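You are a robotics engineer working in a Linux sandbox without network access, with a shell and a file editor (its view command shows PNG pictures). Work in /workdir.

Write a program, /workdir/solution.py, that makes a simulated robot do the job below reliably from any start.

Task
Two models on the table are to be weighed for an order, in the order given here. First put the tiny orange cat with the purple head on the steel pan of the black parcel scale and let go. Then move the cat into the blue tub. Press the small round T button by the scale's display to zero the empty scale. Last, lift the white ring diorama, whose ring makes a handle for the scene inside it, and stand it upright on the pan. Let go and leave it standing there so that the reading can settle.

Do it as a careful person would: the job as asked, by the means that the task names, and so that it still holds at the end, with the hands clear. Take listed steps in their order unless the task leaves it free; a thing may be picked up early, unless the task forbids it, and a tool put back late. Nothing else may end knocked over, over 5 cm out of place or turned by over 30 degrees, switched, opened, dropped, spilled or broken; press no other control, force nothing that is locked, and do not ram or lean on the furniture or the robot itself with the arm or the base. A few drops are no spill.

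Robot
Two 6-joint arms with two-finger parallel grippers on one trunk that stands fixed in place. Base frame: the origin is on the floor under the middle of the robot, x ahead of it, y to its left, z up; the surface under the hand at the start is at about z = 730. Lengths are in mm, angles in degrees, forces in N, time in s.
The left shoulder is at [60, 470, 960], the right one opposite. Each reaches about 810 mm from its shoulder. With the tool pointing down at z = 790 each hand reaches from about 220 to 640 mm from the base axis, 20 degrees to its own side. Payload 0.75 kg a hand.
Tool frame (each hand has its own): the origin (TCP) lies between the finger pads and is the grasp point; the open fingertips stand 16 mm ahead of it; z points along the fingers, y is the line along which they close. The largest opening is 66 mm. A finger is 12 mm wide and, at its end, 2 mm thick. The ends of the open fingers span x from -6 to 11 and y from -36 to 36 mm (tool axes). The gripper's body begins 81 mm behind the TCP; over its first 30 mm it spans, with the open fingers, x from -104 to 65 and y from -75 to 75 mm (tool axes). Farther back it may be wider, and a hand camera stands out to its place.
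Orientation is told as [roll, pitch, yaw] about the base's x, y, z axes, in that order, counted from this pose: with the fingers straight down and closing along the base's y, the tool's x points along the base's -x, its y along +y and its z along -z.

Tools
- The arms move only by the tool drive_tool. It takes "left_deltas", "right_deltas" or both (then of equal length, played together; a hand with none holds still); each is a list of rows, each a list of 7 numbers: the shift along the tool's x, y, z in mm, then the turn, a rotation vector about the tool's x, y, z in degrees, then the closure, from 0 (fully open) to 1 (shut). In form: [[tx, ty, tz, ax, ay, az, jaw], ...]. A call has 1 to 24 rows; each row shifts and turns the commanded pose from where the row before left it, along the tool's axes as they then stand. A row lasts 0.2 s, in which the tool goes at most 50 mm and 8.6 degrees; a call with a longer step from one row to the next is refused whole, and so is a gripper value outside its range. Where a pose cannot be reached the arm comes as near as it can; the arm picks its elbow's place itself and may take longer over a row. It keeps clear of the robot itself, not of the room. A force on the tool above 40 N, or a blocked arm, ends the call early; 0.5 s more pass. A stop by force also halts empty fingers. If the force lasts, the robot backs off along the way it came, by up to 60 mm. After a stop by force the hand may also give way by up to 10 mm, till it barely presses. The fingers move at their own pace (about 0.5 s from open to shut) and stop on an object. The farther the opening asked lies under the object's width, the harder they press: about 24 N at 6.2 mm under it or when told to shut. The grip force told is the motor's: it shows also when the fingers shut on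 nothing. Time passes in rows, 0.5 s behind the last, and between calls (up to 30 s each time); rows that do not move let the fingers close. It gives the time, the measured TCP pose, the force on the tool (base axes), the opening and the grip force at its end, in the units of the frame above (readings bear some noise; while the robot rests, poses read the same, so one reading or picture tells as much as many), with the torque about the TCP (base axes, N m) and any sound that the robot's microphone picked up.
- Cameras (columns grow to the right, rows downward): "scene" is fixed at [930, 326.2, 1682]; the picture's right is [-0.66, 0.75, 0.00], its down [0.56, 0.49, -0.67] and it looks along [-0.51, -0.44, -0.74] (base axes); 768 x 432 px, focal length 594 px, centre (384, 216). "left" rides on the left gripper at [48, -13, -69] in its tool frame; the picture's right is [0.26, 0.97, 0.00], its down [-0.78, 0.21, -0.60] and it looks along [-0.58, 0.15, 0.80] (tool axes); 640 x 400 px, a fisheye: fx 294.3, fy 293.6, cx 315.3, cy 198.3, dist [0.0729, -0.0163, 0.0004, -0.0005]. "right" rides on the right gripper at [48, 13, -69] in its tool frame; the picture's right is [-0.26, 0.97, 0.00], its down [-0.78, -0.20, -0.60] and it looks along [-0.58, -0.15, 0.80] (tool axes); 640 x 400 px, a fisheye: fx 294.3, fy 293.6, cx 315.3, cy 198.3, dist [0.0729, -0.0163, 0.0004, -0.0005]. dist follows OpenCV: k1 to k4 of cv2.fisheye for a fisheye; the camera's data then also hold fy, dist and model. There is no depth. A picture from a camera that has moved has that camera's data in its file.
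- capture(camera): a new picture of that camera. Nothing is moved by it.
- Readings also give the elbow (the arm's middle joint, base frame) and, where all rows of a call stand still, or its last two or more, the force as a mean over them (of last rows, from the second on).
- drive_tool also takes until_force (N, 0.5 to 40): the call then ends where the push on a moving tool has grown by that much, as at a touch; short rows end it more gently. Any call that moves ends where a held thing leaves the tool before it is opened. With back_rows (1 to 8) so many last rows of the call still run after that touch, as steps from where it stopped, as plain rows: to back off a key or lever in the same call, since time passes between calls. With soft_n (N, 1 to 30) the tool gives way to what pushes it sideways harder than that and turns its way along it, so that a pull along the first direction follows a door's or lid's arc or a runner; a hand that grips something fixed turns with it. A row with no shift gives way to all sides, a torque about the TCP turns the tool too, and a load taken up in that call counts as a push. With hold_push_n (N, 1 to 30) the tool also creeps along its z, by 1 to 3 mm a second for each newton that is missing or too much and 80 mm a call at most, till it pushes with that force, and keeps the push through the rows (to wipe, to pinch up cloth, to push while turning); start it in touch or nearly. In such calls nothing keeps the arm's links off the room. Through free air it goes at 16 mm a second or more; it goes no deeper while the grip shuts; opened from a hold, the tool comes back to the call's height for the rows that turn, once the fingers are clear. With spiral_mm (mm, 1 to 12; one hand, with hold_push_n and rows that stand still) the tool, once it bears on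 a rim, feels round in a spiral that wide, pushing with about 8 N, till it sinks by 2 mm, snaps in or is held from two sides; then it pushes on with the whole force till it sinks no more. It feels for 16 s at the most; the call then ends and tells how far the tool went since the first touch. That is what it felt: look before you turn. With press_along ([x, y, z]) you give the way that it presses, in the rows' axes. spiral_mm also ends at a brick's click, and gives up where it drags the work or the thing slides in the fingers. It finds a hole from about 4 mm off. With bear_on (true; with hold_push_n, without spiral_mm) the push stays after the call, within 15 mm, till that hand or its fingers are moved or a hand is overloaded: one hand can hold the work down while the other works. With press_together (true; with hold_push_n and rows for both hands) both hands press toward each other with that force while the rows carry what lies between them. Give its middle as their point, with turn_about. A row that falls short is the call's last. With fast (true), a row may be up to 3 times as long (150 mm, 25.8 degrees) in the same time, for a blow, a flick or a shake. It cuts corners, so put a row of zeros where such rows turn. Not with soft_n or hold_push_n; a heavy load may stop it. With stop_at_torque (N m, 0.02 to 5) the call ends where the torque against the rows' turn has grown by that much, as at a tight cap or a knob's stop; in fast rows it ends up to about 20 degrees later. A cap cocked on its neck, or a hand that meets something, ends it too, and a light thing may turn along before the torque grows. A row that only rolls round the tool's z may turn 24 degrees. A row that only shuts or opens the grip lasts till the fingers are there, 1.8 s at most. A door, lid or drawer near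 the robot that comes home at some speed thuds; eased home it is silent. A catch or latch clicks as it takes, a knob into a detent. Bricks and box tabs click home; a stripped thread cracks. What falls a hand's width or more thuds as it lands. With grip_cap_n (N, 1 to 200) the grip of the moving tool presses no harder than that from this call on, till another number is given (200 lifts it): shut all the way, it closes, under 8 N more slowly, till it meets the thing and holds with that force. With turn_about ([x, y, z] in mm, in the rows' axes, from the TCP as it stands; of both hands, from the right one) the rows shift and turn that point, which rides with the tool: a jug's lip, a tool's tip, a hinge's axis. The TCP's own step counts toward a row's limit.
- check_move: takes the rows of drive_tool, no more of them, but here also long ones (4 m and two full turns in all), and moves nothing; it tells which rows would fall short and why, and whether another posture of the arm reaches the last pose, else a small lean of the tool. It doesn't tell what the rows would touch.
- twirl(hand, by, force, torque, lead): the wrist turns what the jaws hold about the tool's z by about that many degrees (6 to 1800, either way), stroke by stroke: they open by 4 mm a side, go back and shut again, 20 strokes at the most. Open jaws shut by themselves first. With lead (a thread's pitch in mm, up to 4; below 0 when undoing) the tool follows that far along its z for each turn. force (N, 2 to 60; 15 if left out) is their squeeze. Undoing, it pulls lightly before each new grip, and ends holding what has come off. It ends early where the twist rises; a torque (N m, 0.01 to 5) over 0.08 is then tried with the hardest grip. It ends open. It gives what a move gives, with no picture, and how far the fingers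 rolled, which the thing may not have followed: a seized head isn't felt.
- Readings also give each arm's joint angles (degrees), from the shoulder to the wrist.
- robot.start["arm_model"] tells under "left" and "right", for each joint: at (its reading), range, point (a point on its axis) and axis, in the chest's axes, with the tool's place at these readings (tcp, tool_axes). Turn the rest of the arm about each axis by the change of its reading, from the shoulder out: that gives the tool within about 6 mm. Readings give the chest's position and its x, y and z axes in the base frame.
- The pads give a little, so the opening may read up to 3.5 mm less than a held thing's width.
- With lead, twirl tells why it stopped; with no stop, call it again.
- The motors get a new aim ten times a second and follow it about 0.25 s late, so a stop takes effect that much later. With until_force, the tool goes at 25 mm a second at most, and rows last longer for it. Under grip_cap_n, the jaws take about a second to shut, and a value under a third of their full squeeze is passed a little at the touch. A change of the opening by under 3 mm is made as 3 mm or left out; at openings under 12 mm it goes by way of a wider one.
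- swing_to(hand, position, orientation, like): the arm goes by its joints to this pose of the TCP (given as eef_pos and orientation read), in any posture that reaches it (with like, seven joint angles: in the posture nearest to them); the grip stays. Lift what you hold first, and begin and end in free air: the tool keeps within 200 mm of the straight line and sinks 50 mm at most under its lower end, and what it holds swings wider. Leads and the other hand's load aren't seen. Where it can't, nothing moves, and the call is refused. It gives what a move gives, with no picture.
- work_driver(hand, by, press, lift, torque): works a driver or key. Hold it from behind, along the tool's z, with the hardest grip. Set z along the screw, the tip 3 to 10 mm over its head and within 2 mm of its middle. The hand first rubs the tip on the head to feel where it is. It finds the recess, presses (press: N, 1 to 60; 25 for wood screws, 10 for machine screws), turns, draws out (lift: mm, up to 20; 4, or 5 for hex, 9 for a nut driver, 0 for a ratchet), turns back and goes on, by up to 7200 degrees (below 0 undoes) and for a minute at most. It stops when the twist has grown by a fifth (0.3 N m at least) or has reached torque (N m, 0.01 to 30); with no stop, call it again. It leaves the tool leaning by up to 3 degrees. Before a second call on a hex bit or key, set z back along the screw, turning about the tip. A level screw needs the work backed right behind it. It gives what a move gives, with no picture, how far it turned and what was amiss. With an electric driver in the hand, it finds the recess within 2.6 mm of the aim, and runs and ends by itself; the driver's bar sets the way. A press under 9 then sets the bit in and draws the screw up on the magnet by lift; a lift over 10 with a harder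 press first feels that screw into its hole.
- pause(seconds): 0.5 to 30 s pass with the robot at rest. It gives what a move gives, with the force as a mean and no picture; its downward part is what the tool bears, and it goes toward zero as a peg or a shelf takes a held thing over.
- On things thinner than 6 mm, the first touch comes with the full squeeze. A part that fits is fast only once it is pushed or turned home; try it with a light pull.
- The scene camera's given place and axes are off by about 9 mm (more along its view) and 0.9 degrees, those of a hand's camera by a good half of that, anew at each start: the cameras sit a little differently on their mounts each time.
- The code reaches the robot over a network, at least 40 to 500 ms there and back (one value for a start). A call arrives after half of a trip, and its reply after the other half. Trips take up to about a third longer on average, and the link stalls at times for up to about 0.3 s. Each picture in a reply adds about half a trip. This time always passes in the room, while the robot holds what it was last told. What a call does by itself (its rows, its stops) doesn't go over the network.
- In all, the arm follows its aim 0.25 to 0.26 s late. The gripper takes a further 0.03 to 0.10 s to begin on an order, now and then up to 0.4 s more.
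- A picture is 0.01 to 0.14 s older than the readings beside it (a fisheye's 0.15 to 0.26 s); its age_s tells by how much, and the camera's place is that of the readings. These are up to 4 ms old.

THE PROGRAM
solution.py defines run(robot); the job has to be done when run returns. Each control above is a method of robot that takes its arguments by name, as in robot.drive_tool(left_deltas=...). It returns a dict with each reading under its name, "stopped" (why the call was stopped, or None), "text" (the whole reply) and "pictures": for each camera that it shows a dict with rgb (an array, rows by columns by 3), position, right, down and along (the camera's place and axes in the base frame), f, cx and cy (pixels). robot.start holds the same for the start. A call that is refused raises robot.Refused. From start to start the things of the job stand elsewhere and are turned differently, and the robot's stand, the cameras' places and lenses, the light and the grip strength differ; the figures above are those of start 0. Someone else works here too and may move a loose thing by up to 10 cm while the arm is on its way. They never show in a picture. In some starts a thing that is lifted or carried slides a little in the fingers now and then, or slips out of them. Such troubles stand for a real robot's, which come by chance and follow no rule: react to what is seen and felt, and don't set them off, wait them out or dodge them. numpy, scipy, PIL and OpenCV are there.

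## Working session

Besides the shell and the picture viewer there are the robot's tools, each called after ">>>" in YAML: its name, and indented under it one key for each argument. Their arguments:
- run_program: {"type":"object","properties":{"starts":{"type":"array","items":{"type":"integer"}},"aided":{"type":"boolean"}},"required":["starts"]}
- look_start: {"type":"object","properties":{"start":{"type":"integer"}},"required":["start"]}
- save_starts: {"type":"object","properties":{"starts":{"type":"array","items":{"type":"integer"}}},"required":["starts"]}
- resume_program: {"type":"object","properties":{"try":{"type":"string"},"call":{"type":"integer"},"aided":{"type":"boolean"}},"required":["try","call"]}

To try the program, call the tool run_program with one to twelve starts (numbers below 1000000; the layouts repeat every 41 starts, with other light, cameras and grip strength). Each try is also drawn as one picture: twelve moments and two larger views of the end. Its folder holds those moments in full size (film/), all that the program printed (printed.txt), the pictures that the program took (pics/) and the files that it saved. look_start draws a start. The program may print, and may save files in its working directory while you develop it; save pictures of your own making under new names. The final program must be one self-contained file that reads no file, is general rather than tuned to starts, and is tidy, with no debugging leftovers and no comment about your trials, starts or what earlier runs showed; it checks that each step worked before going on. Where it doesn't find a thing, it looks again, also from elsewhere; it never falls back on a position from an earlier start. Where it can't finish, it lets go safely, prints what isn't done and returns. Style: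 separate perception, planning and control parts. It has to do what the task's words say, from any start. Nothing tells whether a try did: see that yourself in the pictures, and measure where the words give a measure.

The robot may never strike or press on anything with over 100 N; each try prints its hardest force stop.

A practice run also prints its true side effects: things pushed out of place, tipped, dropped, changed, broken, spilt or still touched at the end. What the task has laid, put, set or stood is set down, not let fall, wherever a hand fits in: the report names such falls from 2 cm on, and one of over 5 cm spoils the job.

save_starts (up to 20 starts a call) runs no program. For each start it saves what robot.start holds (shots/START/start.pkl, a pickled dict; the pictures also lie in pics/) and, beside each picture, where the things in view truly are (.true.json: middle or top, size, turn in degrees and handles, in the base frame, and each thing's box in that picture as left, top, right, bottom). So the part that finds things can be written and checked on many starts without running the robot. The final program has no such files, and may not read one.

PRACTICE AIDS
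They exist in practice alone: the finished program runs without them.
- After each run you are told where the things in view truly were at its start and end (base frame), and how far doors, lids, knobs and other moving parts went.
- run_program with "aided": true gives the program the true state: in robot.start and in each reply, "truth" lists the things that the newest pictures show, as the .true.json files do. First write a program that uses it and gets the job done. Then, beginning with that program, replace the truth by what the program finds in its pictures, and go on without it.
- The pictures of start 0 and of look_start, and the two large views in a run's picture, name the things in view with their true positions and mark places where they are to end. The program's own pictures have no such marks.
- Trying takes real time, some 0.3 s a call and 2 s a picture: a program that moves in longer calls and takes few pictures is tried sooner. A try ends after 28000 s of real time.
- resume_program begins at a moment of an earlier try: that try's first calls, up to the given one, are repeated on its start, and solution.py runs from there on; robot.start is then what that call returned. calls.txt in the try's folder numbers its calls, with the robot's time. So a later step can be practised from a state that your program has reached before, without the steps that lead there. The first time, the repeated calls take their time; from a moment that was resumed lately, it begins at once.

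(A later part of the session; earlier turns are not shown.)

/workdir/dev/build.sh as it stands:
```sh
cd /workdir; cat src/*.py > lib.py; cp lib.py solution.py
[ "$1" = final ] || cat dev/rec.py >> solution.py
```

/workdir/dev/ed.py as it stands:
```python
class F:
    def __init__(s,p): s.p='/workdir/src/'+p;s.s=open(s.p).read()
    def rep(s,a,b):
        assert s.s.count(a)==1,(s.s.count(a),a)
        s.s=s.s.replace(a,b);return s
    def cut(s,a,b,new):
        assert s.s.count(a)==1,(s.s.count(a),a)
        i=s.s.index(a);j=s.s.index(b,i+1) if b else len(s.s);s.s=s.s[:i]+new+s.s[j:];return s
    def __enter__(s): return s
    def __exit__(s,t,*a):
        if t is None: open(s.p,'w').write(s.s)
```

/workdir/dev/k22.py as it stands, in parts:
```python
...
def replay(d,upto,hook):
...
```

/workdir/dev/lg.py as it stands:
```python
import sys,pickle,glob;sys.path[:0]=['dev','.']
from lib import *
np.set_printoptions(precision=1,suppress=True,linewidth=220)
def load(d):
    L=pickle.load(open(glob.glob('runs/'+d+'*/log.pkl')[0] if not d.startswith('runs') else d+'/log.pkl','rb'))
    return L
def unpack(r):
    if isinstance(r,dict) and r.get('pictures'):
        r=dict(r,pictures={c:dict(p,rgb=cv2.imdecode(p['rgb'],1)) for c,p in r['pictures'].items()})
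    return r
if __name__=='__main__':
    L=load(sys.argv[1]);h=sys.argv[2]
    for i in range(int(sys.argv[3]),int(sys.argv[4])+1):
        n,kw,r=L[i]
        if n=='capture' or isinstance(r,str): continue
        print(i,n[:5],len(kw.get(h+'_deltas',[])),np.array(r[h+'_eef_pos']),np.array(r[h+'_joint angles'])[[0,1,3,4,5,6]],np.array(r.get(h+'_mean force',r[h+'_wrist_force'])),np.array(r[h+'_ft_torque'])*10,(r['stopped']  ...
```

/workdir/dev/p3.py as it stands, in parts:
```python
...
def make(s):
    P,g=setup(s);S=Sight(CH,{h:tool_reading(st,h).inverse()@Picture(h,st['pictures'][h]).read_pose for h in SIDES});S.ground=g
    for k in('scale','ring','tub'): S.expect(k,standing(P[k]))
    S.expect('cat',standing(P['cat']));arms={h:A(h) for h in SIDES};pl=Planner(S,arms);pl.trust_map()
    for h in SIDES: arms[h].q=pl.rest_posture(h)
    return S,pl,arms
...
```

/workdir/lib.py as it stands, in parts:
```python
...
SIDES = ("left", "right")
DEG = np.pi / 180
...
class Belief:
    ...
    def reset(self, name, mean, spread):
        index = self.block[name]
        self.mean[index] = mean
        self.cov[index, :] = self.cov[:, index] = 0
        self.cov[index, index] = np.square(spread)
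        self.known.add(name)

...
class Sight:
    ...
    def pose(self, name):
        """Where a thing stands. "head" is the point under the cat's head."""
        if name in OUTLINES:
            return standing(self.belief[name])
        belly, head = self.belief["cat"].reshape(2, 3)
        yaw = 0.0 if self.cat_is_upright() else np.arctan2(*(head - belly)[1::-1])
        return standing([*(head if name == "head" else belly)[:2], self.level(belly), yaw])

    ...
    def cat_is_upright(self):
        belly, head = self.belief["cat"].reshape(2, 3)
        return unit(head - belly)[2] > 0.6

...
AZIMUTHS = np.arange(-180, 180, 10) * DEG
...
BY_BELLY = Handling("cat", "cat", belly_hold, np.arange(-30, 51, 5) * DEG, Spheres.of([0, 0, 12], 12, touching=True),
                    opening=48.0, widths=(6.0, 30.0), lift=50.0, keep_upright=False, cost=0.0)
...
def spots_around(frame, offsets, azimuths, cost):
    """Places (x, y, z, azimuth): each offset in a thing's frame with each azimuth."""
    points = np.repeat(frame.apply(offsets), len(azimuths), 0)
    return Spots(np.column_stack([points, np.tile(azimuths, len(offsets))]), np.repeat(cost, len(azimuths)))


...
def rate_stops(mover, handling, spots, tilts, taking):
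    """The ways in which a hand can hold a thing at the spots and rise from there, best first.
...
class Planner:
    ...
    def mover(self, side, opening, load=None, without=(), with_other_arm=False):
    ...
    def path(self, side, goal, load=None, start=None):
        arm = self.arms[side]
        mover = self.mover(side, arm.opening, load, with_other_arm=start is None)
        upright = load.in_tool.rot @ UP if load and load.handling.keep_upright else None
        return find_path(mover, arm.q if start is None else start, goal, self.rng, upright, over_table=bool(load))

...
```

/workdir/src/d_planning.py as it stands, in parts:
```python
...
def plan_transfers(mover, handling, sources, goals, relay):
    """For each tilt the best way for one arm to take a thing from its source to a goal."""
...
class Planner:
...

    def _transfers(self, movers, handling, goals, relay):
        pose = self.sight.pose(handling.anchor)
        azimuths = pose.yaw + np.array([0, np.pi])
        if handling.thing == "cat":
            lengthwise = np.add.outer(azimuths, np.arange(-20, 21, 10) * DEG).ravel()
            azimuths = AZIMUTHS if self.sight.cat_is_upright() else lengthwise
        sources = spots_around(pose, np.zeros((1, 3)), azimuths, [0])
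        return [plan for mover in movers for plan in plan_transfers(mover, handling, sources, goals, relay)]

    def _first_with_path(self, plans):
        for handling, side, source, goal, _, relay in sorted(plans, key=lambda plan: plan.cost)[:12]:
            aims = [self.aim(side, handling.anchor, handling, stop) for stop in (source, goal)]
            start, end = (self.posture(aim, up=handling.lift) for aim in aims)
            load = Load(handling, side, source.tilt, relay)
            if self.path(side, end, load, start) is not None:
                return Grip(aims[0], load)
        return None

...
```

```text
truly, parts that move: parcel scale tare button slides from 0 (shut) to 2 (open) mm: -0 at the start, -0 to 2 on the way, -0 at the end; first jointed lizard sixth link turns from -30 (shut) to 30 (open) degrees: -14 at the start, -14 to -14 on the way, -14 at the end; first jointed lizard fifth link turns from -30 (shut) to 30 (open) degrees: -22 at the start, -22 to -22 on the way, -22 at the end; second jointed lizard sixth link turns from -30 (shut) to 30 (open) degrees: -14 at the start, -14 to -14 on the way, -14 at the end; first jointed lizard fourth link turns from -30 (shut) to 30 (open) degrees: -16 at the start, -16 to -16 on the way, -16 at the end; second jointed lizard fifth link turns from -30 (shut) to 30 (open) degrees: -22 at the start, -22 to -22 on the way, -22 at the end; first jointed lizard third link turns from -30 (shut) to 30 (open) degrees: 8 at the start, 8 to 8 on the way, 8 at the end; first jointed lizard second link turns from -30 (shut) to 30 (open) degrees: 18 at the start, 18 to 18 on the way, 18 at the end
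calls 206, pictures 60, t 517, real 861

start 148: the program ran to its end; ended at 389 s after 175 calls; force stops 0; side effects: none; picture: runs/026_start148/film.png
truly, at the start (base frame, mm): model cat middle [327.0, 39.0, 750.0], turned -109.0 degrees; parcel scale pan top [438.0, -170.0, 748.0], turned -90.0 degrees; sorting tub middle [705.0, -230.0, 770.0], turned 54.0 degrees; parcel scale tare button middle [334.0, -225.0, 749.0], slid to -0.0 (shut 0.0, open 2.0); ring diorama middle [507.0, 15.0, 829.0], turned 22.0 degrees; model mushroom middle [465.0, 173.0, 761.0], turned -105.0 degrees; model turtle middle [386.0, 192.0, 738.0], turned -121.0 degrees; model penguin middle [385.0, 250.0, 747.0], turned -144.0 degrees; parcel scale middle [420.0, -170.0, 739.0], turned -90.0 degrees; model frog middle [450.0, 240.0, 745.0], turned -142.0 degrees; model crystal middle [495.0, 279.0, 751.0], turned -139.0 degrees; first jointed lizard sixth link middle [610.0, 152.0, 735.0], turned to -14.0 degrees (shut -30.0, open 30.0); second jointed lizard sixth link middle [645.0, 120.0, 735.0], turned to -14.0 degrees (shut -30.0, open 30.0); first jointed lizard fifth link middle [638.0, 164.0, 736.0], turned to -22.0 degrees (shut -30.0, open 30.0); second jointed lizard fifth link middle [672.0, 121.0, 735.0], turned to -22.0 degrees (shut -30.0, open 30.0); first jointed lizard fourth link middle [660.0, 183.0, 736.0], turned to -16.0 degrees (shut -30.0, open 30.0)
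truly, at the end (base frame, mm): model cat middle [690.0, -204.0, 754.0], turned 111.0 degrees; parcel scale pan top [438.0, -170.0, 748.0], turned -90.0 degrees; sorting tub middle [705.0, -230.0, 770.0], turned 54.0 degrees; parcel scale tare button middle [334.0, -225.0, 749.0], slid to -0.0 (shut 0.0, open 2.0); ring diorama middle [439.0, -168.0, 847.0], turned -60.0 degrees; model penguin middle [385.0, 250.0, 747.0], turned -144.0 degrees; model crystal middle [495.0, 279.0, 751.0], turned -139.0 degrees; model frog middle [450.0, 240.0, 745.0], turned -142.0 degrees; model turtle middle [386.0, 192.0, 738.0], turned -121.0 degrees; model mushroom middle [465.0, 173.0, 761.0], turned -105.0 degrees; parcel scale middle [420.0, -170.0, 739.0], turned -90.0 degrees
truly, parts that move: parcel scale tare button slides from 0 (shut) to 2 (open) mm: -0 at the start, -0 to 2 on the way, -0 at the end; first jointed lizard sixth link turns from -30 (shut) to 30 (open) degrees: -14 at the start, -14 to -14 on the way, -14 at the end; second jointed lizard sixth link turns from -30 (shut) to 30 (open) degrees: -14 at the start, -14 to -14 on the way, -14 at the end; first jointed lizard fifth link turns from -30 (shut) to 30 (open) degrees: -22 at the start, -22 to -22 on the way, -22 at the end; second jointed lizard fifth link turns from -30 (shut) to 30 (open) degrees: -22 at the start, -22 to -22 on the way, -22 at the end; first jointed lizard fourth link turns from -30 (shut) to 30 (open) degrees: -16 at the start, -16 to -16 on the way, -16 at the end; first jointed lizard third link turns from -30 (shut) to 30 (open) degrees: 8 at the start, 8 to 8 on the way, 8 at the end; first jointed lizard second link turns from -30 (shut) to 30 (open) degrees: 18 at the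 start, 18 to 18 on the way, 18 at the end
calls 175, pictures 51, t 389, real 646

start 149: the program ran to its end; ended at 431 s after 188 calls; force stops 0; side effects: none; picture: runs/026_start149/film.png
truly, at the start (base frame, mm): model cat middle [274.0, 179.0, 750.0], turned -83.0 degrees; parcel scale pan top [388.0, -170.0, 748.0], turned -90.0 degrees; sorting tub middle [733.0, -249.0, 770.0], turned 135.0 degrees; parcel scale tare button middle [284.0, -225.0, 749.0], slid to -0.0 (shut 0.0, open 2.0); ring diorama middle [510.0, 21.0, 829.0], turned 171.0 degrees; parcel scale middle [370.0, -170.0, 739.0], turned -90.0 degrees; model mushroom middle [415.0, 173.0, 761.0], turned -105.0 degrees; model turtle middle [336.0, 192.0, 738.0], turned -121.0 degrees; model penguin middle [335.0, 250.0, 747.0], turned -144.0 degrees; model frog middle [400.0, 240.0, 745.0], turned -142.0 degrees; model crystal middle [445.0, 279.0, 751.0], turned -139.0 degrees; first jointed lizard sixth link middle [560.0, 152.0, 735.0], turned to -14.0 degrees (shut -30.0, open 30.0); second jointed lizard sixth link middle [595.0, 120.0, 735.0], turned to -14.0 degrees (shut -30.0, open 30.0); first jointed lizard fifth link middle [588.0, 164.0, 736.0], turned to -22.0 degrees (shut -30.0, open 30.0)
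truly, at the end (base frame, mm): model cat middle [687.0, -272.0, 754.0], turned -113.0 degrees; parcel scale pan top [388.0, -170.0, 748.0], turned -90.0 degrees; sorting tub middle [733.0, -249.0, 770.0], turned 135.0 degrees; parcel scale tare button middle [284.0, -225.0, 749.0], slid to -0.0 (shut 0.0, open 2.0); ring diorama middle [390.0, -168.0, 847.0], turned 120.0 degrees; model crystal middle [445.0, 279.0, 751.0], turned -139.0 degrees; model penguin middle [335.0, 250.0, 747.0], turned -144.0 degrees; model frog middle [400.0, 240.0, 745.0], turned -142.0 degrees; model turtle middle [336.0, 192.0, 738.0], turned -121.0 degrees; model mushroom middle [415.0, 173.0, 761.0], turned -105.0 degrees; parcel scale middle [370.0, -170.0, 739.0], turned -90.0 degrees
truly, parts that move: parcel scale tare button slides from 0 (shut) to 2 (open) mm: -0 at the start, -0 to 2 on the way, -0 at the end; first jointed lizard sixth link turns from -30 (shut) to 30 (open) degrees: -14 at the start, -14 to -14 on the way, -14 at the end; second jointed lizard sixth link turns from -30 (shut) to 30 (open) degrees: -14 at the start, -14 to -14 on the way, -14 at the end; first jointed lizard fifth link turns from -30 (shut) to 30 (open) degrees: -22 at the start, -22 to -22 on the way, -22 at the end; first jointed lizard second link turns from -30 (shut) to 30 (open) degrees: 18 at the start, 18 to 18 on the way, 18 at the end; first jointed lizard third link turns from -30 (shut) to 30 (open) degrees: 8 at the start, 8 to 8 on the way, 8 at the end; first jointed lizard fourth link turns from -30 (shut) to 30 (open) degrees: -16 at the start, -16 to -16 on the way, -16 at the end; second jointed lizard fifth link turns from -30 (shut) to 30 (open) degrees: -22 at the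 start, -22 to -22 on the way, -22 at the end
calls 188, pictures 59, t 431, real 703

start 150: the program ran to its end; ended at 423 s after 186 calls; force stops 0; side effects: none; picture: runs/026_start150/film.png
truly, at the start (base frame, mm): model cat middle [411.0, 94.0, 750.0], turned -177.0 degrees; parcel scale pan top [438.0, -170.0, 748.0], turned -90.0 degrees; sorting tub middle [708.0, -244.0, 770.0], turned 121.0 degrees; parcel scale tare button middle [334.0, -225.0, 749.0], slid to -0.0 (shut 0.0, open 2.0); ring diorama middle [535.0, 4.0, 829.0], turned -169.0 degrees; parcel scale middle [420.0, -170.0, 739.0], turned -90.0 degrees; model turtle middle [386.0, 192.0, 738.0], turned -121.0 degrees; model mushroom middle [465.0, 173.0, 761.0], turned -105.0 degrees; model penguin middle [385.0, 250.0, 747.0], turned -144.0 degrees; model frog middle [450.0, 240.0, 745.0], turned -142.0 degrees; model crystal middle [495.0, 279.0, 751.0], turned -139.0 degrees
truly, at the end (base frame, mm): model cat middle [703.0, -274.0, 754.0], turned -51.0 degrees; parcel scale pan top [438.0, -170.0, 748.0], turned -90.0 degrees; sorting tub middle [708.0, -244.0, 770.0], turned 121.0 degrees; parcel scale tare button middle [334.0, -225.0, 749.0], slid to -0.0 (shut 0.0, open 2.0); ring diorama middle [440.0, -168.0, 847.0], turned 120.0 degrees; model penguin middle [385.0, 250.0, 747.0], turned -144.0 degrees; model crystal middle [495.0, 279.0, 751.0], turned -139.0 degrees; model frog middle [450.0, 240.0, 745.0], turned -142.0 degrees; model turtle middle [386.0, 192.0, 738.0], turned -121.0 degrees; model mushroom middle [465.0, 173.0, 761.0], turned -105.0 degrees; parcel scale middle [420.0, -170.0, 739.0], turned -90.0 degrees
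truly, parts that move: parcel scale tare button slides from 0 (shut) to 2 (open) mm: -0 at the start, -0 to 2 on the way, -0 at the end; first jointed lizard sixth link turns from -30 (shut) to 30 (open) degrees: -14 at the start, -14 to -14 on the way, -14 at the end; second jointed lizard sixth link turns from -30 (shut) to 30 (open) degrees: -14 at the start, -14 to -14 on the way, -14 at the end; second jointed lizard fifth link turns from -30 (shut) to 30 (open) degrees: -22 at the start, -22 to -22 on the way, -22 at the end; first jointed lizard fifth link turns from -30 (shut) to 30 (open) degrees: -22 at the start, -22 to -22 on the way, -22 at the end; second jointed lizard fourth link turns from -30 (shut) to 30 (open) degrees: -16 at the start, -16 to -16 on the way, -16 at the end; first jointed lizard fourth link turns from -30 (shut) to 30 (open) degrees: -16 at the start, -16 to -16 on the way, -16 at the end; first jointed lizard third link turns from -30 (shut) to 30 (open) degrees: 8 at the start, 8 to 8 on the way, 8 at the end
calls 186, pictures 56, t 423, real 678

start 151: the program ran to its end; ended at 534 s after 230 calls; force stops 0; side effects: none; picture: runs/026_start151/film.png
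truly, at the start (base frame, mm): model cat middle [326.0, 154.0, 750.0], turned -174.0 degrees; parcel scale pan top [438.0, -170.0, 748.0], turned -90.0 degrees; sorting tub middle [676.0, -191.0, 770.0], turned -93.0 degrees; parcel scale tare button middle [334.0, -225.0, 749.0], slid to -0.0 (shut 0.0, open 2.0); ring diorama middle [560.0, 22.0, 829.0], turned -34.0 degrees; model mushroom middle [465.0, 173.0, 761.0], turned -105.0 degrees; model turtle middle [386.0, 192.0, 738.0], turned -121.0 degrees; model penguin middle [385.0, 250.0, 747.0], turned -144.0 degrees; parcel scale middle [420.0, -170.0, 739.0], turned -90.0 degrees; model frog middle [450.0, 240.0, 745.0], turned -142.0 degrees; model crystal middle [495.0, 279.0, 751.0], turned -139.0 degrees; first jointed lizard sixth link middle [610.0, 152.0, 735.0], turned to -14.0 degrees (shut -30.0, open 30.0); second jointed lizard sixth link middle [645.0, 120.0, 735.0], turned to -14.0 degrees (shut -30.0, open 30.0); first jointed lizard fifth link middle [638.0, 164.0, 736.0], turned to -22.0 degrees (shut -30.0, open 30.0); second jointed lizard fifth link middle [672.0, 121.0, 735.0], turned to -22.0 degrees (shut -30.0, open 30.0); first jointed lizard fourth link middle [660.0, 183.0, 736.0], turned to -16.0 degrees (shut -30.0, open 30.0)
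truly, at the end (base frame, mm): model cat middle [680.0, -152.0, 754.0], turned -27.0 degrees; parcel scale pan top [438.0, -170.0, 748.0], turned -90.0 degrees; sorting tub middle [677.0, -191.0, 770.0], turned -93.0 degrees; parcel scale tare button middle [334.0, -225.0, 749.0], slid to -0.0 (shut 0.0, open 2.0); ring diorama middle [438.0, -170.0, 847.0], turned -130.0 degrees; model penguin middle [385.0, 250.0, 747.0], turned -144.0 degrees; model crystal middle [495.0, 279.0, 751.0], turned -139.0 degrees; model frog middle [450.0, 240.0, 745.0], turned -142.0 degrees; model turtle middle [386.0, 192.0, 738.0], turned -121.0 degrees; model mushroom middle [465.0, 173.0, 761.0], turned -105.0 degrees; parcel scale middle [420.0, -170.0, 739.0], turned -90.0 degrees
truly, parts that move: parcel scale tare button slides from 0 (shut) to 2 (open) mm: -0 at the start, -0 to 2 on the way, -0 at the end; first jointed lizard sixth link turns from -30 (shut) to 30 (open) degrees: -14 at the start, -14 to -14 on the way, -14 at the end; second jointed lizard sixth link turns from -30 (shut) to 30 (open) degrees: -14 at the start, -14 to -14 on the way, -14 at the end; first jointed lizard fifth link turns from -30 (shut) to 30 (open) degrees: -22 at the start, -22 to -22 on the way, -22 at the end; second jointed lizard fifth link turns from -30 (shut) to 30 (open) degrees: -22 at the start, -22 to -22 on the way, -22 at the end; first jointed lizard fourth link turns from -30 (shut) to 30 (open) degrees: -16 at the start, -16 to -16 on the way, -16 at the end; first jointed lizard third link turns from -30 (shut) to 30 (open) degrees: 8 at the start, 8 to 8 on the way, 8 at the end; first jointed lizard second link turns from -30 (shut) to 30 (open) degrees: 18 at the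 start, 18 to 18 on the way, 18 at the end
calls 230, pictures 69, t 534, real 870

start 152: the program ran to its end; ended at 441 s after 185 calls; force stops 0; side effects: none; picture: runs/026_start152/film.png
truly, at the start (base frame, mm): model cat middle [397.0, 51.0, 750.0], turned -45.0 degrees; parcel scale pan top [438.0, -170.0, 748.0], turned -90.0 degrees; sorting tub middle [717.0, -256.0, 770.0], turned 124.0 degrees; parcel scale tare button middle [334.0, -225.0, 749.0], slid to -0.0 (shut 0.0, open 2.0); ring diorama middle [554.0, 41.0, 829.0], turned 156.0 degrees; model turtle middle [386.0, 192.0, 738.0], turned -121.0 degrees; model mushroom middle [465.0, 173.0, 761.0], turned -105.0 degrees; model penguin middle [385.0, 250.0, 747.0], turned -144.0 degrees; parcel scale middle [420.0, -170.0, 739.0], turned -90.0 degrees; model frog middle [450.0, 240.0, 745.0], turned -142.0 degrees; model crystal middle [495.0, 279.0, 751.0], turned -139.0 degrees
truly, at the end (base frame, mm): model cat middle [665.0, -264.0, 754.0], turned -171.0 degrees; parcel scale pan top [438.0, -170.0, 748.0], turned -90.0 degrees; sorting tub middle [717.0, -256.0, 770.0], turned 124.0 degrees; parcel scale tare button middle [334.0, -225.0, 749.0], slid to -0.0 (shut 0.0, open 2.0); ring diorama middle [429.0, -160.0, 847.0], turned 111.0 degrees; model penguin middle [385.0, 250.0, 747.0], turned -144.0 degrees; model crystal middle [495.0, 279.0, 751.0], turned -139.0 degrees; model frog middle [450.0, 240.0, 745.0], turned -142.0 degrees; model turtle middle [386.0, 192.0, 738.0], turned -121.0 degrees; model mushroom middle [465.0, 173.0, 761.0], turned -105.0 degrees; parcel scale middle [420.0, -170.0, 739.0], turned -90.0 degrees
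truly, parts that move: parcel scale tare button slides from 0 (shut) to 2 (open) mm: -0 at the start, -0 to 2 on the way, -0 at the end; first jointed lizard sixth link turns from -30 (shut) to 30 (open) degrees: -14 at the start, -14 to -14 on the way, -14 at the end; first jointed lizard fifth link turns from -30 (shut) to 30 (open) degrees: -22 at the start, -22 to -22 on the way, -22 at the end; first jointed lizard fourth link turns from -30 (shut) to 30 (open) degrees: -16 at the start, -16 to -16 on the way, -16 at the end; second jointed lizard sixth link turns from -30 (shut) to 30 (open) degrees: -14 at the start, -14 to -14 on the way, -14 at the end; second jointed lizard fifth link turns from -30 (shut) to 30 (open) degrees: -22 at the start, -22 to -22 on the way, -22 at the end; first jointed lizard third link turns from -30 (shut) to 30 (open) degrees: 8 at the start, 8 to 8 on the way, 8 at the end; first jointed lizard second link turns from -30 (shut) to 30 (open) degrees: 18 at the start, 18 to 18 on the way, 18 at the end
Trying again: the cat is not where it was
calls 185, pictures 50, t 441, real 692
```

```bash
cd /workdir && grep -n -A22 "grip left 0 ->" runs/026_start141/notes.txt | cut -c1-150; grep -E "digest.*cat" runs/026_start141/notes.txt | tail -4 | cut -c1-140; grep -E "pick_up " runs/026_start141/notes.txt | head -4| cut -c1-140
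```

```text
101:[66 t218] grip left 0 -> 15.5 
102-[68 t224] follow left pace 10 err [-0.1  0.5 -0.2] F [ 8. -7. -9.] elbow 124 w 14.9 
103-[68 t224] path left 3 (2.3s)
104-[68 t224] set_down left pos [ 346.5 -157.   785.3] az/tilt [-40.  45.] q [-72.7  72.6  42.3  46.6  33.  -63.8] nodes 3 (2.9s)
105-[69 t231] follow left pace 26 err [ 0.7  0.8 -2.1] F [-12.   7.   1.] elbow 101 w 14.6 
106-[70 t231] digest left ff3 
107-[71 t231] digest scene ff0 scale[ 369. -172.] tub[ 618. -245.] 
108-[72 t236] follow left pace 26 err [-0.2  0.3 -2.4] F [-12.  11.  -0.] elbow 79 w 14.4 
109-[73 t236] digest left ff3 ring[358.  13.] tub[ 618. -245.] 
110-[74 t236] digest scene ff0 scale[ 369. -172.] tub[ 618. -246.] 
111-[75 t241] STOPPED stopped in row 10 (left hand): the held thing left the tool; the commanded pose is now the measured one
112-[75 t241] SOUND heard: thud, thud
113-[75 t241] setback in follow stopped in row 10 (left hand): the held thing left the tool; the commanded pose is now the measured one
114-[76 t242] grip left 48 -> 48.3 
115-[76 t242] path left 2 (0.1s)
116-[79 t254] follow left pace 45 err [ 0.1 -1.8  2.2] F [12. -2.  4.] elbow 110 w 48.3 
117-[79 t254] grip right 66 -> 65.9 
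118-[79 t254] view right [357.3 -29.8 750. ] -> [ 42.2  51.8  62.8  25.   55.7 112. ] (0.4s)
119-[79 t254] path right 2 (0.1s)
120-[81 t264] follow right pace 45 err [-2.6  1.4 -4.3] F [-12. -13.   3.] elbow 63 w 65.9 
121-[82 t264] digest right ff1 ring[358.  12.] 
122-[83 t264] digest scene ff0 scale[ 370. -173.] tub[ 618. -246.] cat*[637. -78.]LYING 
123-[83 t264] grip right 66 -> 65.9 
[149 t594] digest right ff2 scale[ 369. -173.] tub[ 618. -247.] cat*[637. -80.]LYING 
[151 t610] digest right ff2 scale[ 369. -173.] tub[ 618. -247.] cat*[637. -81.]LYING 
[155 t634] digest scene ff0 scale[ 369. -173.] tub[ 618. -247.] cat*[637. -81.]LYING 
[158 t643] digest right ff2 scale[ 369. -173.] tub[ 618. -247.] cat[637. -81.]LYING 
[43 t144] pick_up head left pos [269.3 164.5 767.9] az/tilt [-100.   45.] q [-36.6  40.2 121.9  85.8 -39.7 -26.4] (40.8s)
[87 t281] pick_up None (9.5s)
[89 t299] pick_up None (7.4s)
[91 t314] pick_up None (5.6s)
```

View /workdir/runs/026_start141/film.png

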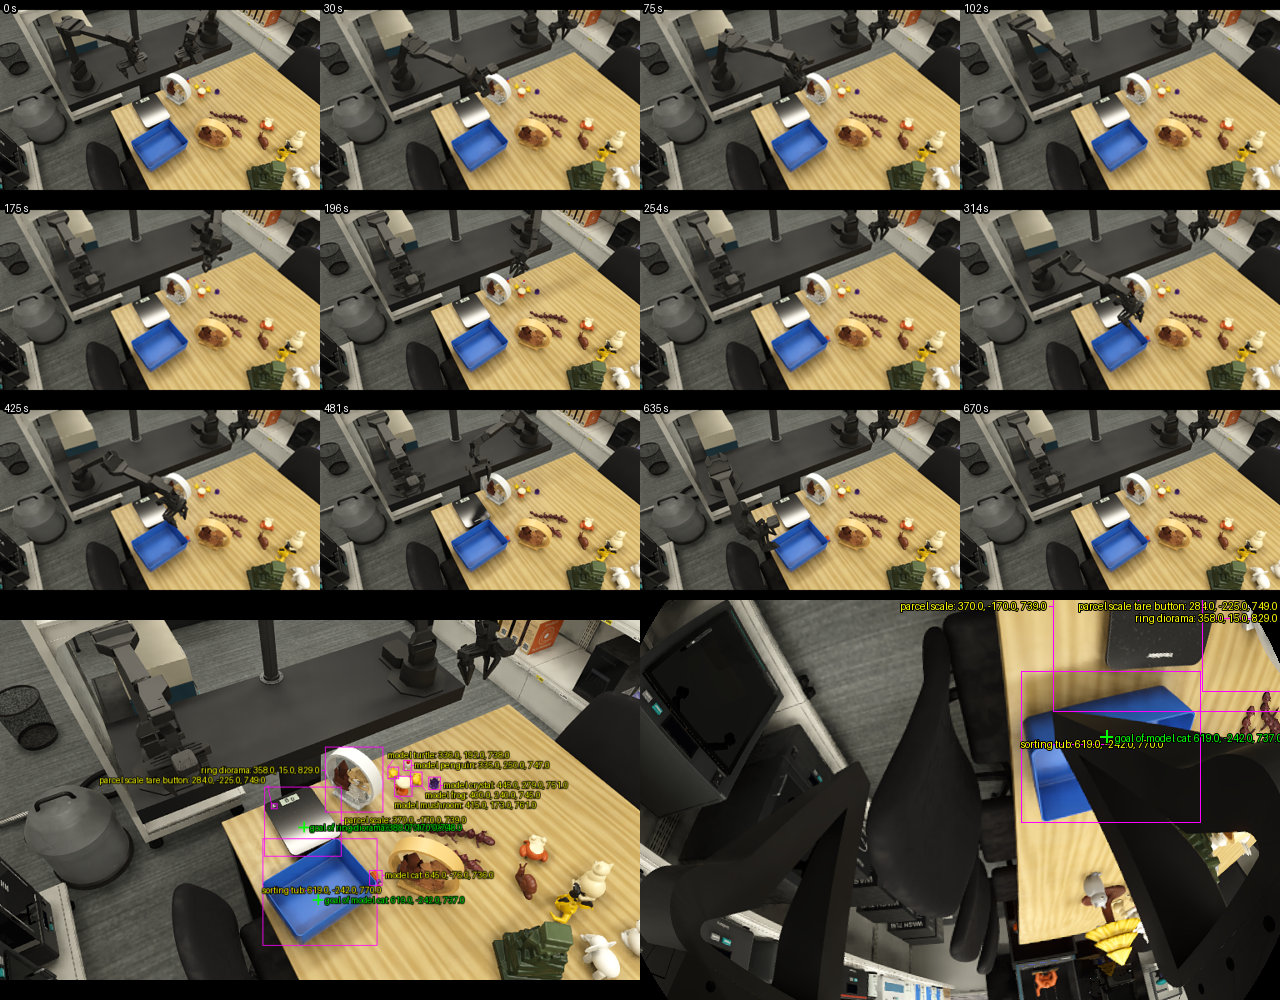

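```bash
cd /workdir && cat > dev/k23.py <<'E'
from p3 import *
import lib
S,pl,arms=make(18)
def lay(x,y,yaw):
    d=np.array([np.cos(yaw),np.sin(yaw)])
    S.belief.reset('cat',[x,y,740,*(np.array([x,y])+22*d),738],[1]*6)
lay(637,-81,30*DEG)
for side in SIDES:
  for op in (36,48,66):
    m=pl.mover(side,op,without=['cat'])
    src=spots_around(S.pose('cat'),np.zeros((1,3)),AZIMUTHS,[0])
    st=rate_stops(m,BY_BELLY,src,np.arange(-60,76,5)*DEG,True)
    print(side,op,[(round(p[3]/DEG),round(t/DEG),round(c),round(q[2]/DEG)) for p,t,c,q in zip(st.place,st.tilt,st.cost,st.q)][:12])
E
OMP_NUM_THREADS=1 python3 dev/k23.py; cat > dev/k24.py <<'E'
from k22 import *
S=replay('runs/026_start141',160,lambda *a:0);print(S.belief['cat'],S.pose('cat').yaw/DEG);pickle.dump(S,open('dev/S141.pkl','wb'))
E
OMP_NUM_THREADS=1 python3 dev/k24.py
```

```text
left 36 []
left 48 []
left 66 []
right 36 []
right 48 []
right 66 []
[636.8 -80.8 741.  657.8 -81.4 739.7] -1.6780411463001446
```

```bash
cd /workdir && grep -l -E "left the tool|not between" runs/*/printed.txt | while read f; do d=$(dirname $f); echo "$d: $(grep -E 'left the tool|not between' $f | cut -c14-60 | tr '\n' '|')"; done; python3 - <<'E'
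import sys;sys.path[:0]=['dev','.']
from lg import *
L=load('runs/026_start141')
print([ (i,L[i][1]['camera']) for i in range(55,76) if L[i][0]=='capture'])
ims=[]
for i in [i for i in range(55,76) if L[i][0]=='capture' and L[i][1]['camera']=='left'][-3:]:
    im=unpack(L[i][2])['pictures']['left']['rgb'];ims.append(cv2.resize(im[60:280,200:420],None,fx=2,fy=2))
cv2.imwrite('/tmp/m.png',np.hstack(ims)[...,::-1])
for i in (66,68,69,72,75): print(i,np.array(L[i][2]['left_eef_pos']),L[i][2]['left_orientation'],L[i][2]['left_grip_width'],L[i][2]['left_grasp_force'])
E
```

```text
runs/011_start10:  stopped in row 10 (right hand): the held thing|
runs/011_start21:  stopped in row 10 (left hand): the held thing |
runs/011_start5:  stopped in row 7 (left hand): the held thing l|
runs/011_start58:  stopped in row 8 (right hand): the held thing |
runs/012_start97:  the cat is not between the fingers|
runs/013_start29:  the cat is not between the fingers|
runs/013_start32:  the cat is not between the fingers|
runs/013_start34:  the cat is not between the fingers|
runs/013_start36:  the cat is not between the fingers|
runs/013_start37:  the cat is not between the fingers|
runs/013_start38:  the cat is not between the fingers|
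runs/013_start39:  the cat is not between the fingers|
runs/013_start40:  the cat is not between the fingers|
runs/014_start123:  stopped in row 10 (right hand): the held thing| stopped in row 9 (right hand): the held thing |
runs/014_start129:  stopped in row 8 (right hand): the held thing |
runs/014_start132:  stopped in row 6 (right hand): the held thing |
runs/015_start132: stopped in row 6 (right hand): the held thing l|
runs/019_start132: 04.9, -161.7, 815.9] 0.0 0.0 stopped in row 13 |
runs/020_start132: 03.3, -162.9, 777.5] 0.0 24.1 stopped in row 5 |
runs/021_start129: 30.9, -178.9, 811.0] 0.0 0.1 stopped in row 12 |
runs/023_start140:  the cat is not between the fingers|
runs/026_start141:  stopped in row 10 (left hand): the held thing |
[(55, 'left'), (56, 'scene'), (58, 'left'), (62, 'left'), (70, 'left'), (71, 'scene'), (73, 'left'), (74, 'scene')]
66 [260.9 161.7 767. ] [0.0, -44.2, -102.6] 15.5 25.8
68 [259.6 165.2 814.2] [0.0, -43.3, -102.8] 14.9 24.3
69 [298.8  93.6 912.5] [-0.4, -55.8, -114.0] 14.6 23.0
72 [ 316.6   70.7 1000.7] [-0.3, -56.8, -125.7] 14.4 22.4
75 [ 348.9  -14.6 1006.6] [18.7, -62.7, -129.0] 0.0 20.7
```

View /tmp/m.png

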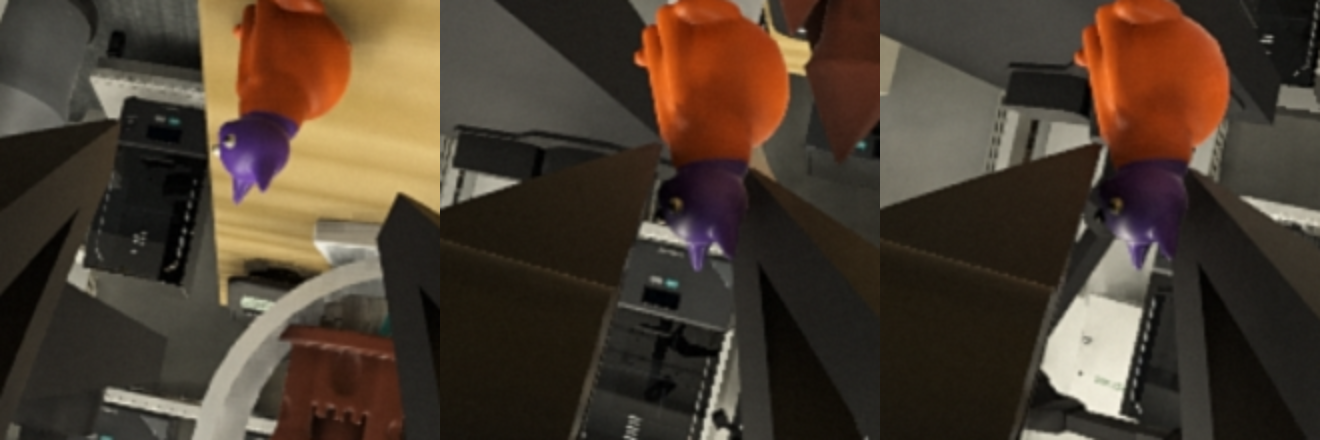

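```bash
cd /workdir && python3 - <<'E'
import sys;sys.path.insert(0,'/workdir/dev')
from ed import F
with F('d_planning.py') as f:
    f.cut('''    def _transfers(self''','''    def _first_with_path(''','''    def _sources(self, handling):
        """The ring is taken square across its band, a sitting cat from any side, a lying one best across its body."""
        pose, askew, cost = self.sight.pose(handling.anchor), np.zeros(1), np.zeros(1)
        if handling.thing == "cat" and self.sight.cat_is_upright():
            return spots_around(pose, np.zeros((1, 3)), AZIMUTHS, cost)
        if handling.thing == "cat":
            askew = np.arange(-50, 51, 10) * DEG
        sources = spots_around(pose, np.zeros((1, 3)), pose.yaw + np.append(askew, askew + np.pi), cost)
        return sources._replace(cost=np.tile((askew / (14 * DEG)) ** 2, 2))

    def _transfers(self, movers, handling, goals, relay):
        sources = self._sources(handling)
        return [plan for mover in movers for plan in plan_transfers(mover, handling, sources, goals, relay)]

''')
    f.rep('''        pose, askew, cost = self.sight.pose(handling.anchor), np.zeros(1), np.zeros(1)
        if handling.thing == "cat" and self.sight.cat_is_upright():
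            return spots_around(pose, np.zeros((1, 3)), AZIMUTHS, cost)
        if handling.thing == "cat":
            askew = np.arange(-50, 51, 10) * DEG
        sources = spots_around(pose, np.zeros((1, 3)), pose.yaw + np.append(askew, askew + np.pi), cost)
''','''        pose = self.sight.pose(handling.anchor)
        if handling.thing == "cat" and self.sight.cat_is_upright():
            return spots_around(pose, np.zeros((1, 3)), AZIMUTHS, [0])
        askew = np.arange(-50, 51, 10) * DEG if handling.thing == "cat" else np.zeros(1)
        sources = spots_around(pose, np.zeros((1, 3)), pose.yaw + np.append(askew, askew + np.pi), [0])
''')
E
sh dev/build.sh; cat dev/inject.py
```

```text
# ---- fault injection (development only)
_travel = Job.travel
_done = set()
def travel(s, side, path, name, places):
    seed = int(abs(s.robot.start["left_eef_pos"][0]) * 10)
    if s.load and path is not None:
        key = (s.load.name, name if s.load.name == "cat" else "")
        wanted = [("cat", "scale"), ("cat", "tub")][seed % 2]
        if key == wanted and key not in _done:
            _done.add(key)
            dense = np.vstack(legs_of(path, 1e9)); arm = s.arms[side]
            n = int(len(dense) * [0.15, 0.35, 0.55][seed // 2 % 3]) + 1
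            arm.follow(dense[:n], LOADED_PACE)
            print("injected drop", key, arm.chain.tool(arm.q).pos)
            arm.grip(40); arm.grip(0); s.check_load()
    return _travel(s, side, path, name, places)
Job.travel = travel
```

```bash
cd /workdir && ls && wc -l src/*.py && cat dev/build.sh && awk 'length>120' lib.py | head; cat dev/inject.py
```

```text
dev
lib.py
pics
runs
shots
solution.py
src
start0
  176 src/a_geometry.py
  309 src/b_pictures.py
  449 src/c_perception.py
  577 src/d_planning.py
  148 src/e_control.py
  312 src/f_job.py
 1971 total
cd /workdir; cat src/*.py > lib.py; cp lib.py solution.py
[ "$1" = final ] || cat dev/rec.py >> solution.py


# ---- fault injection (development only)
_travel = Job.travel
_done = set()
def travel(s, side, path, name, places):
    seed = int(abs(s.robot.start["left_eef_pos"][0]) * 10)
    if s.load and path is not None:
        key = (s.load.name, name if s.load.name == "cat" else "")
        wanted = [("cat", "scale"), ("cat", "tub")][seed % 2]
        if key == wanted and key not in _done:
            _done.add(key)
            dense = np.vstack(legs_of(path, 1e9)); arm = s.arms[side]
            n = int(len(dense) * [0.15, 0.35, 0.55][seed // 2 % 3]) + 1
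            arm.follow(dense[:n], LOADED_PACE)
            print("injected drop", key, arm.chain.tool(arm.q).pos)
            arm.grip(40); arm.grip(0); s.check_load()
    return _travel(s, side, path, name, places)
Job.travel = travel
```

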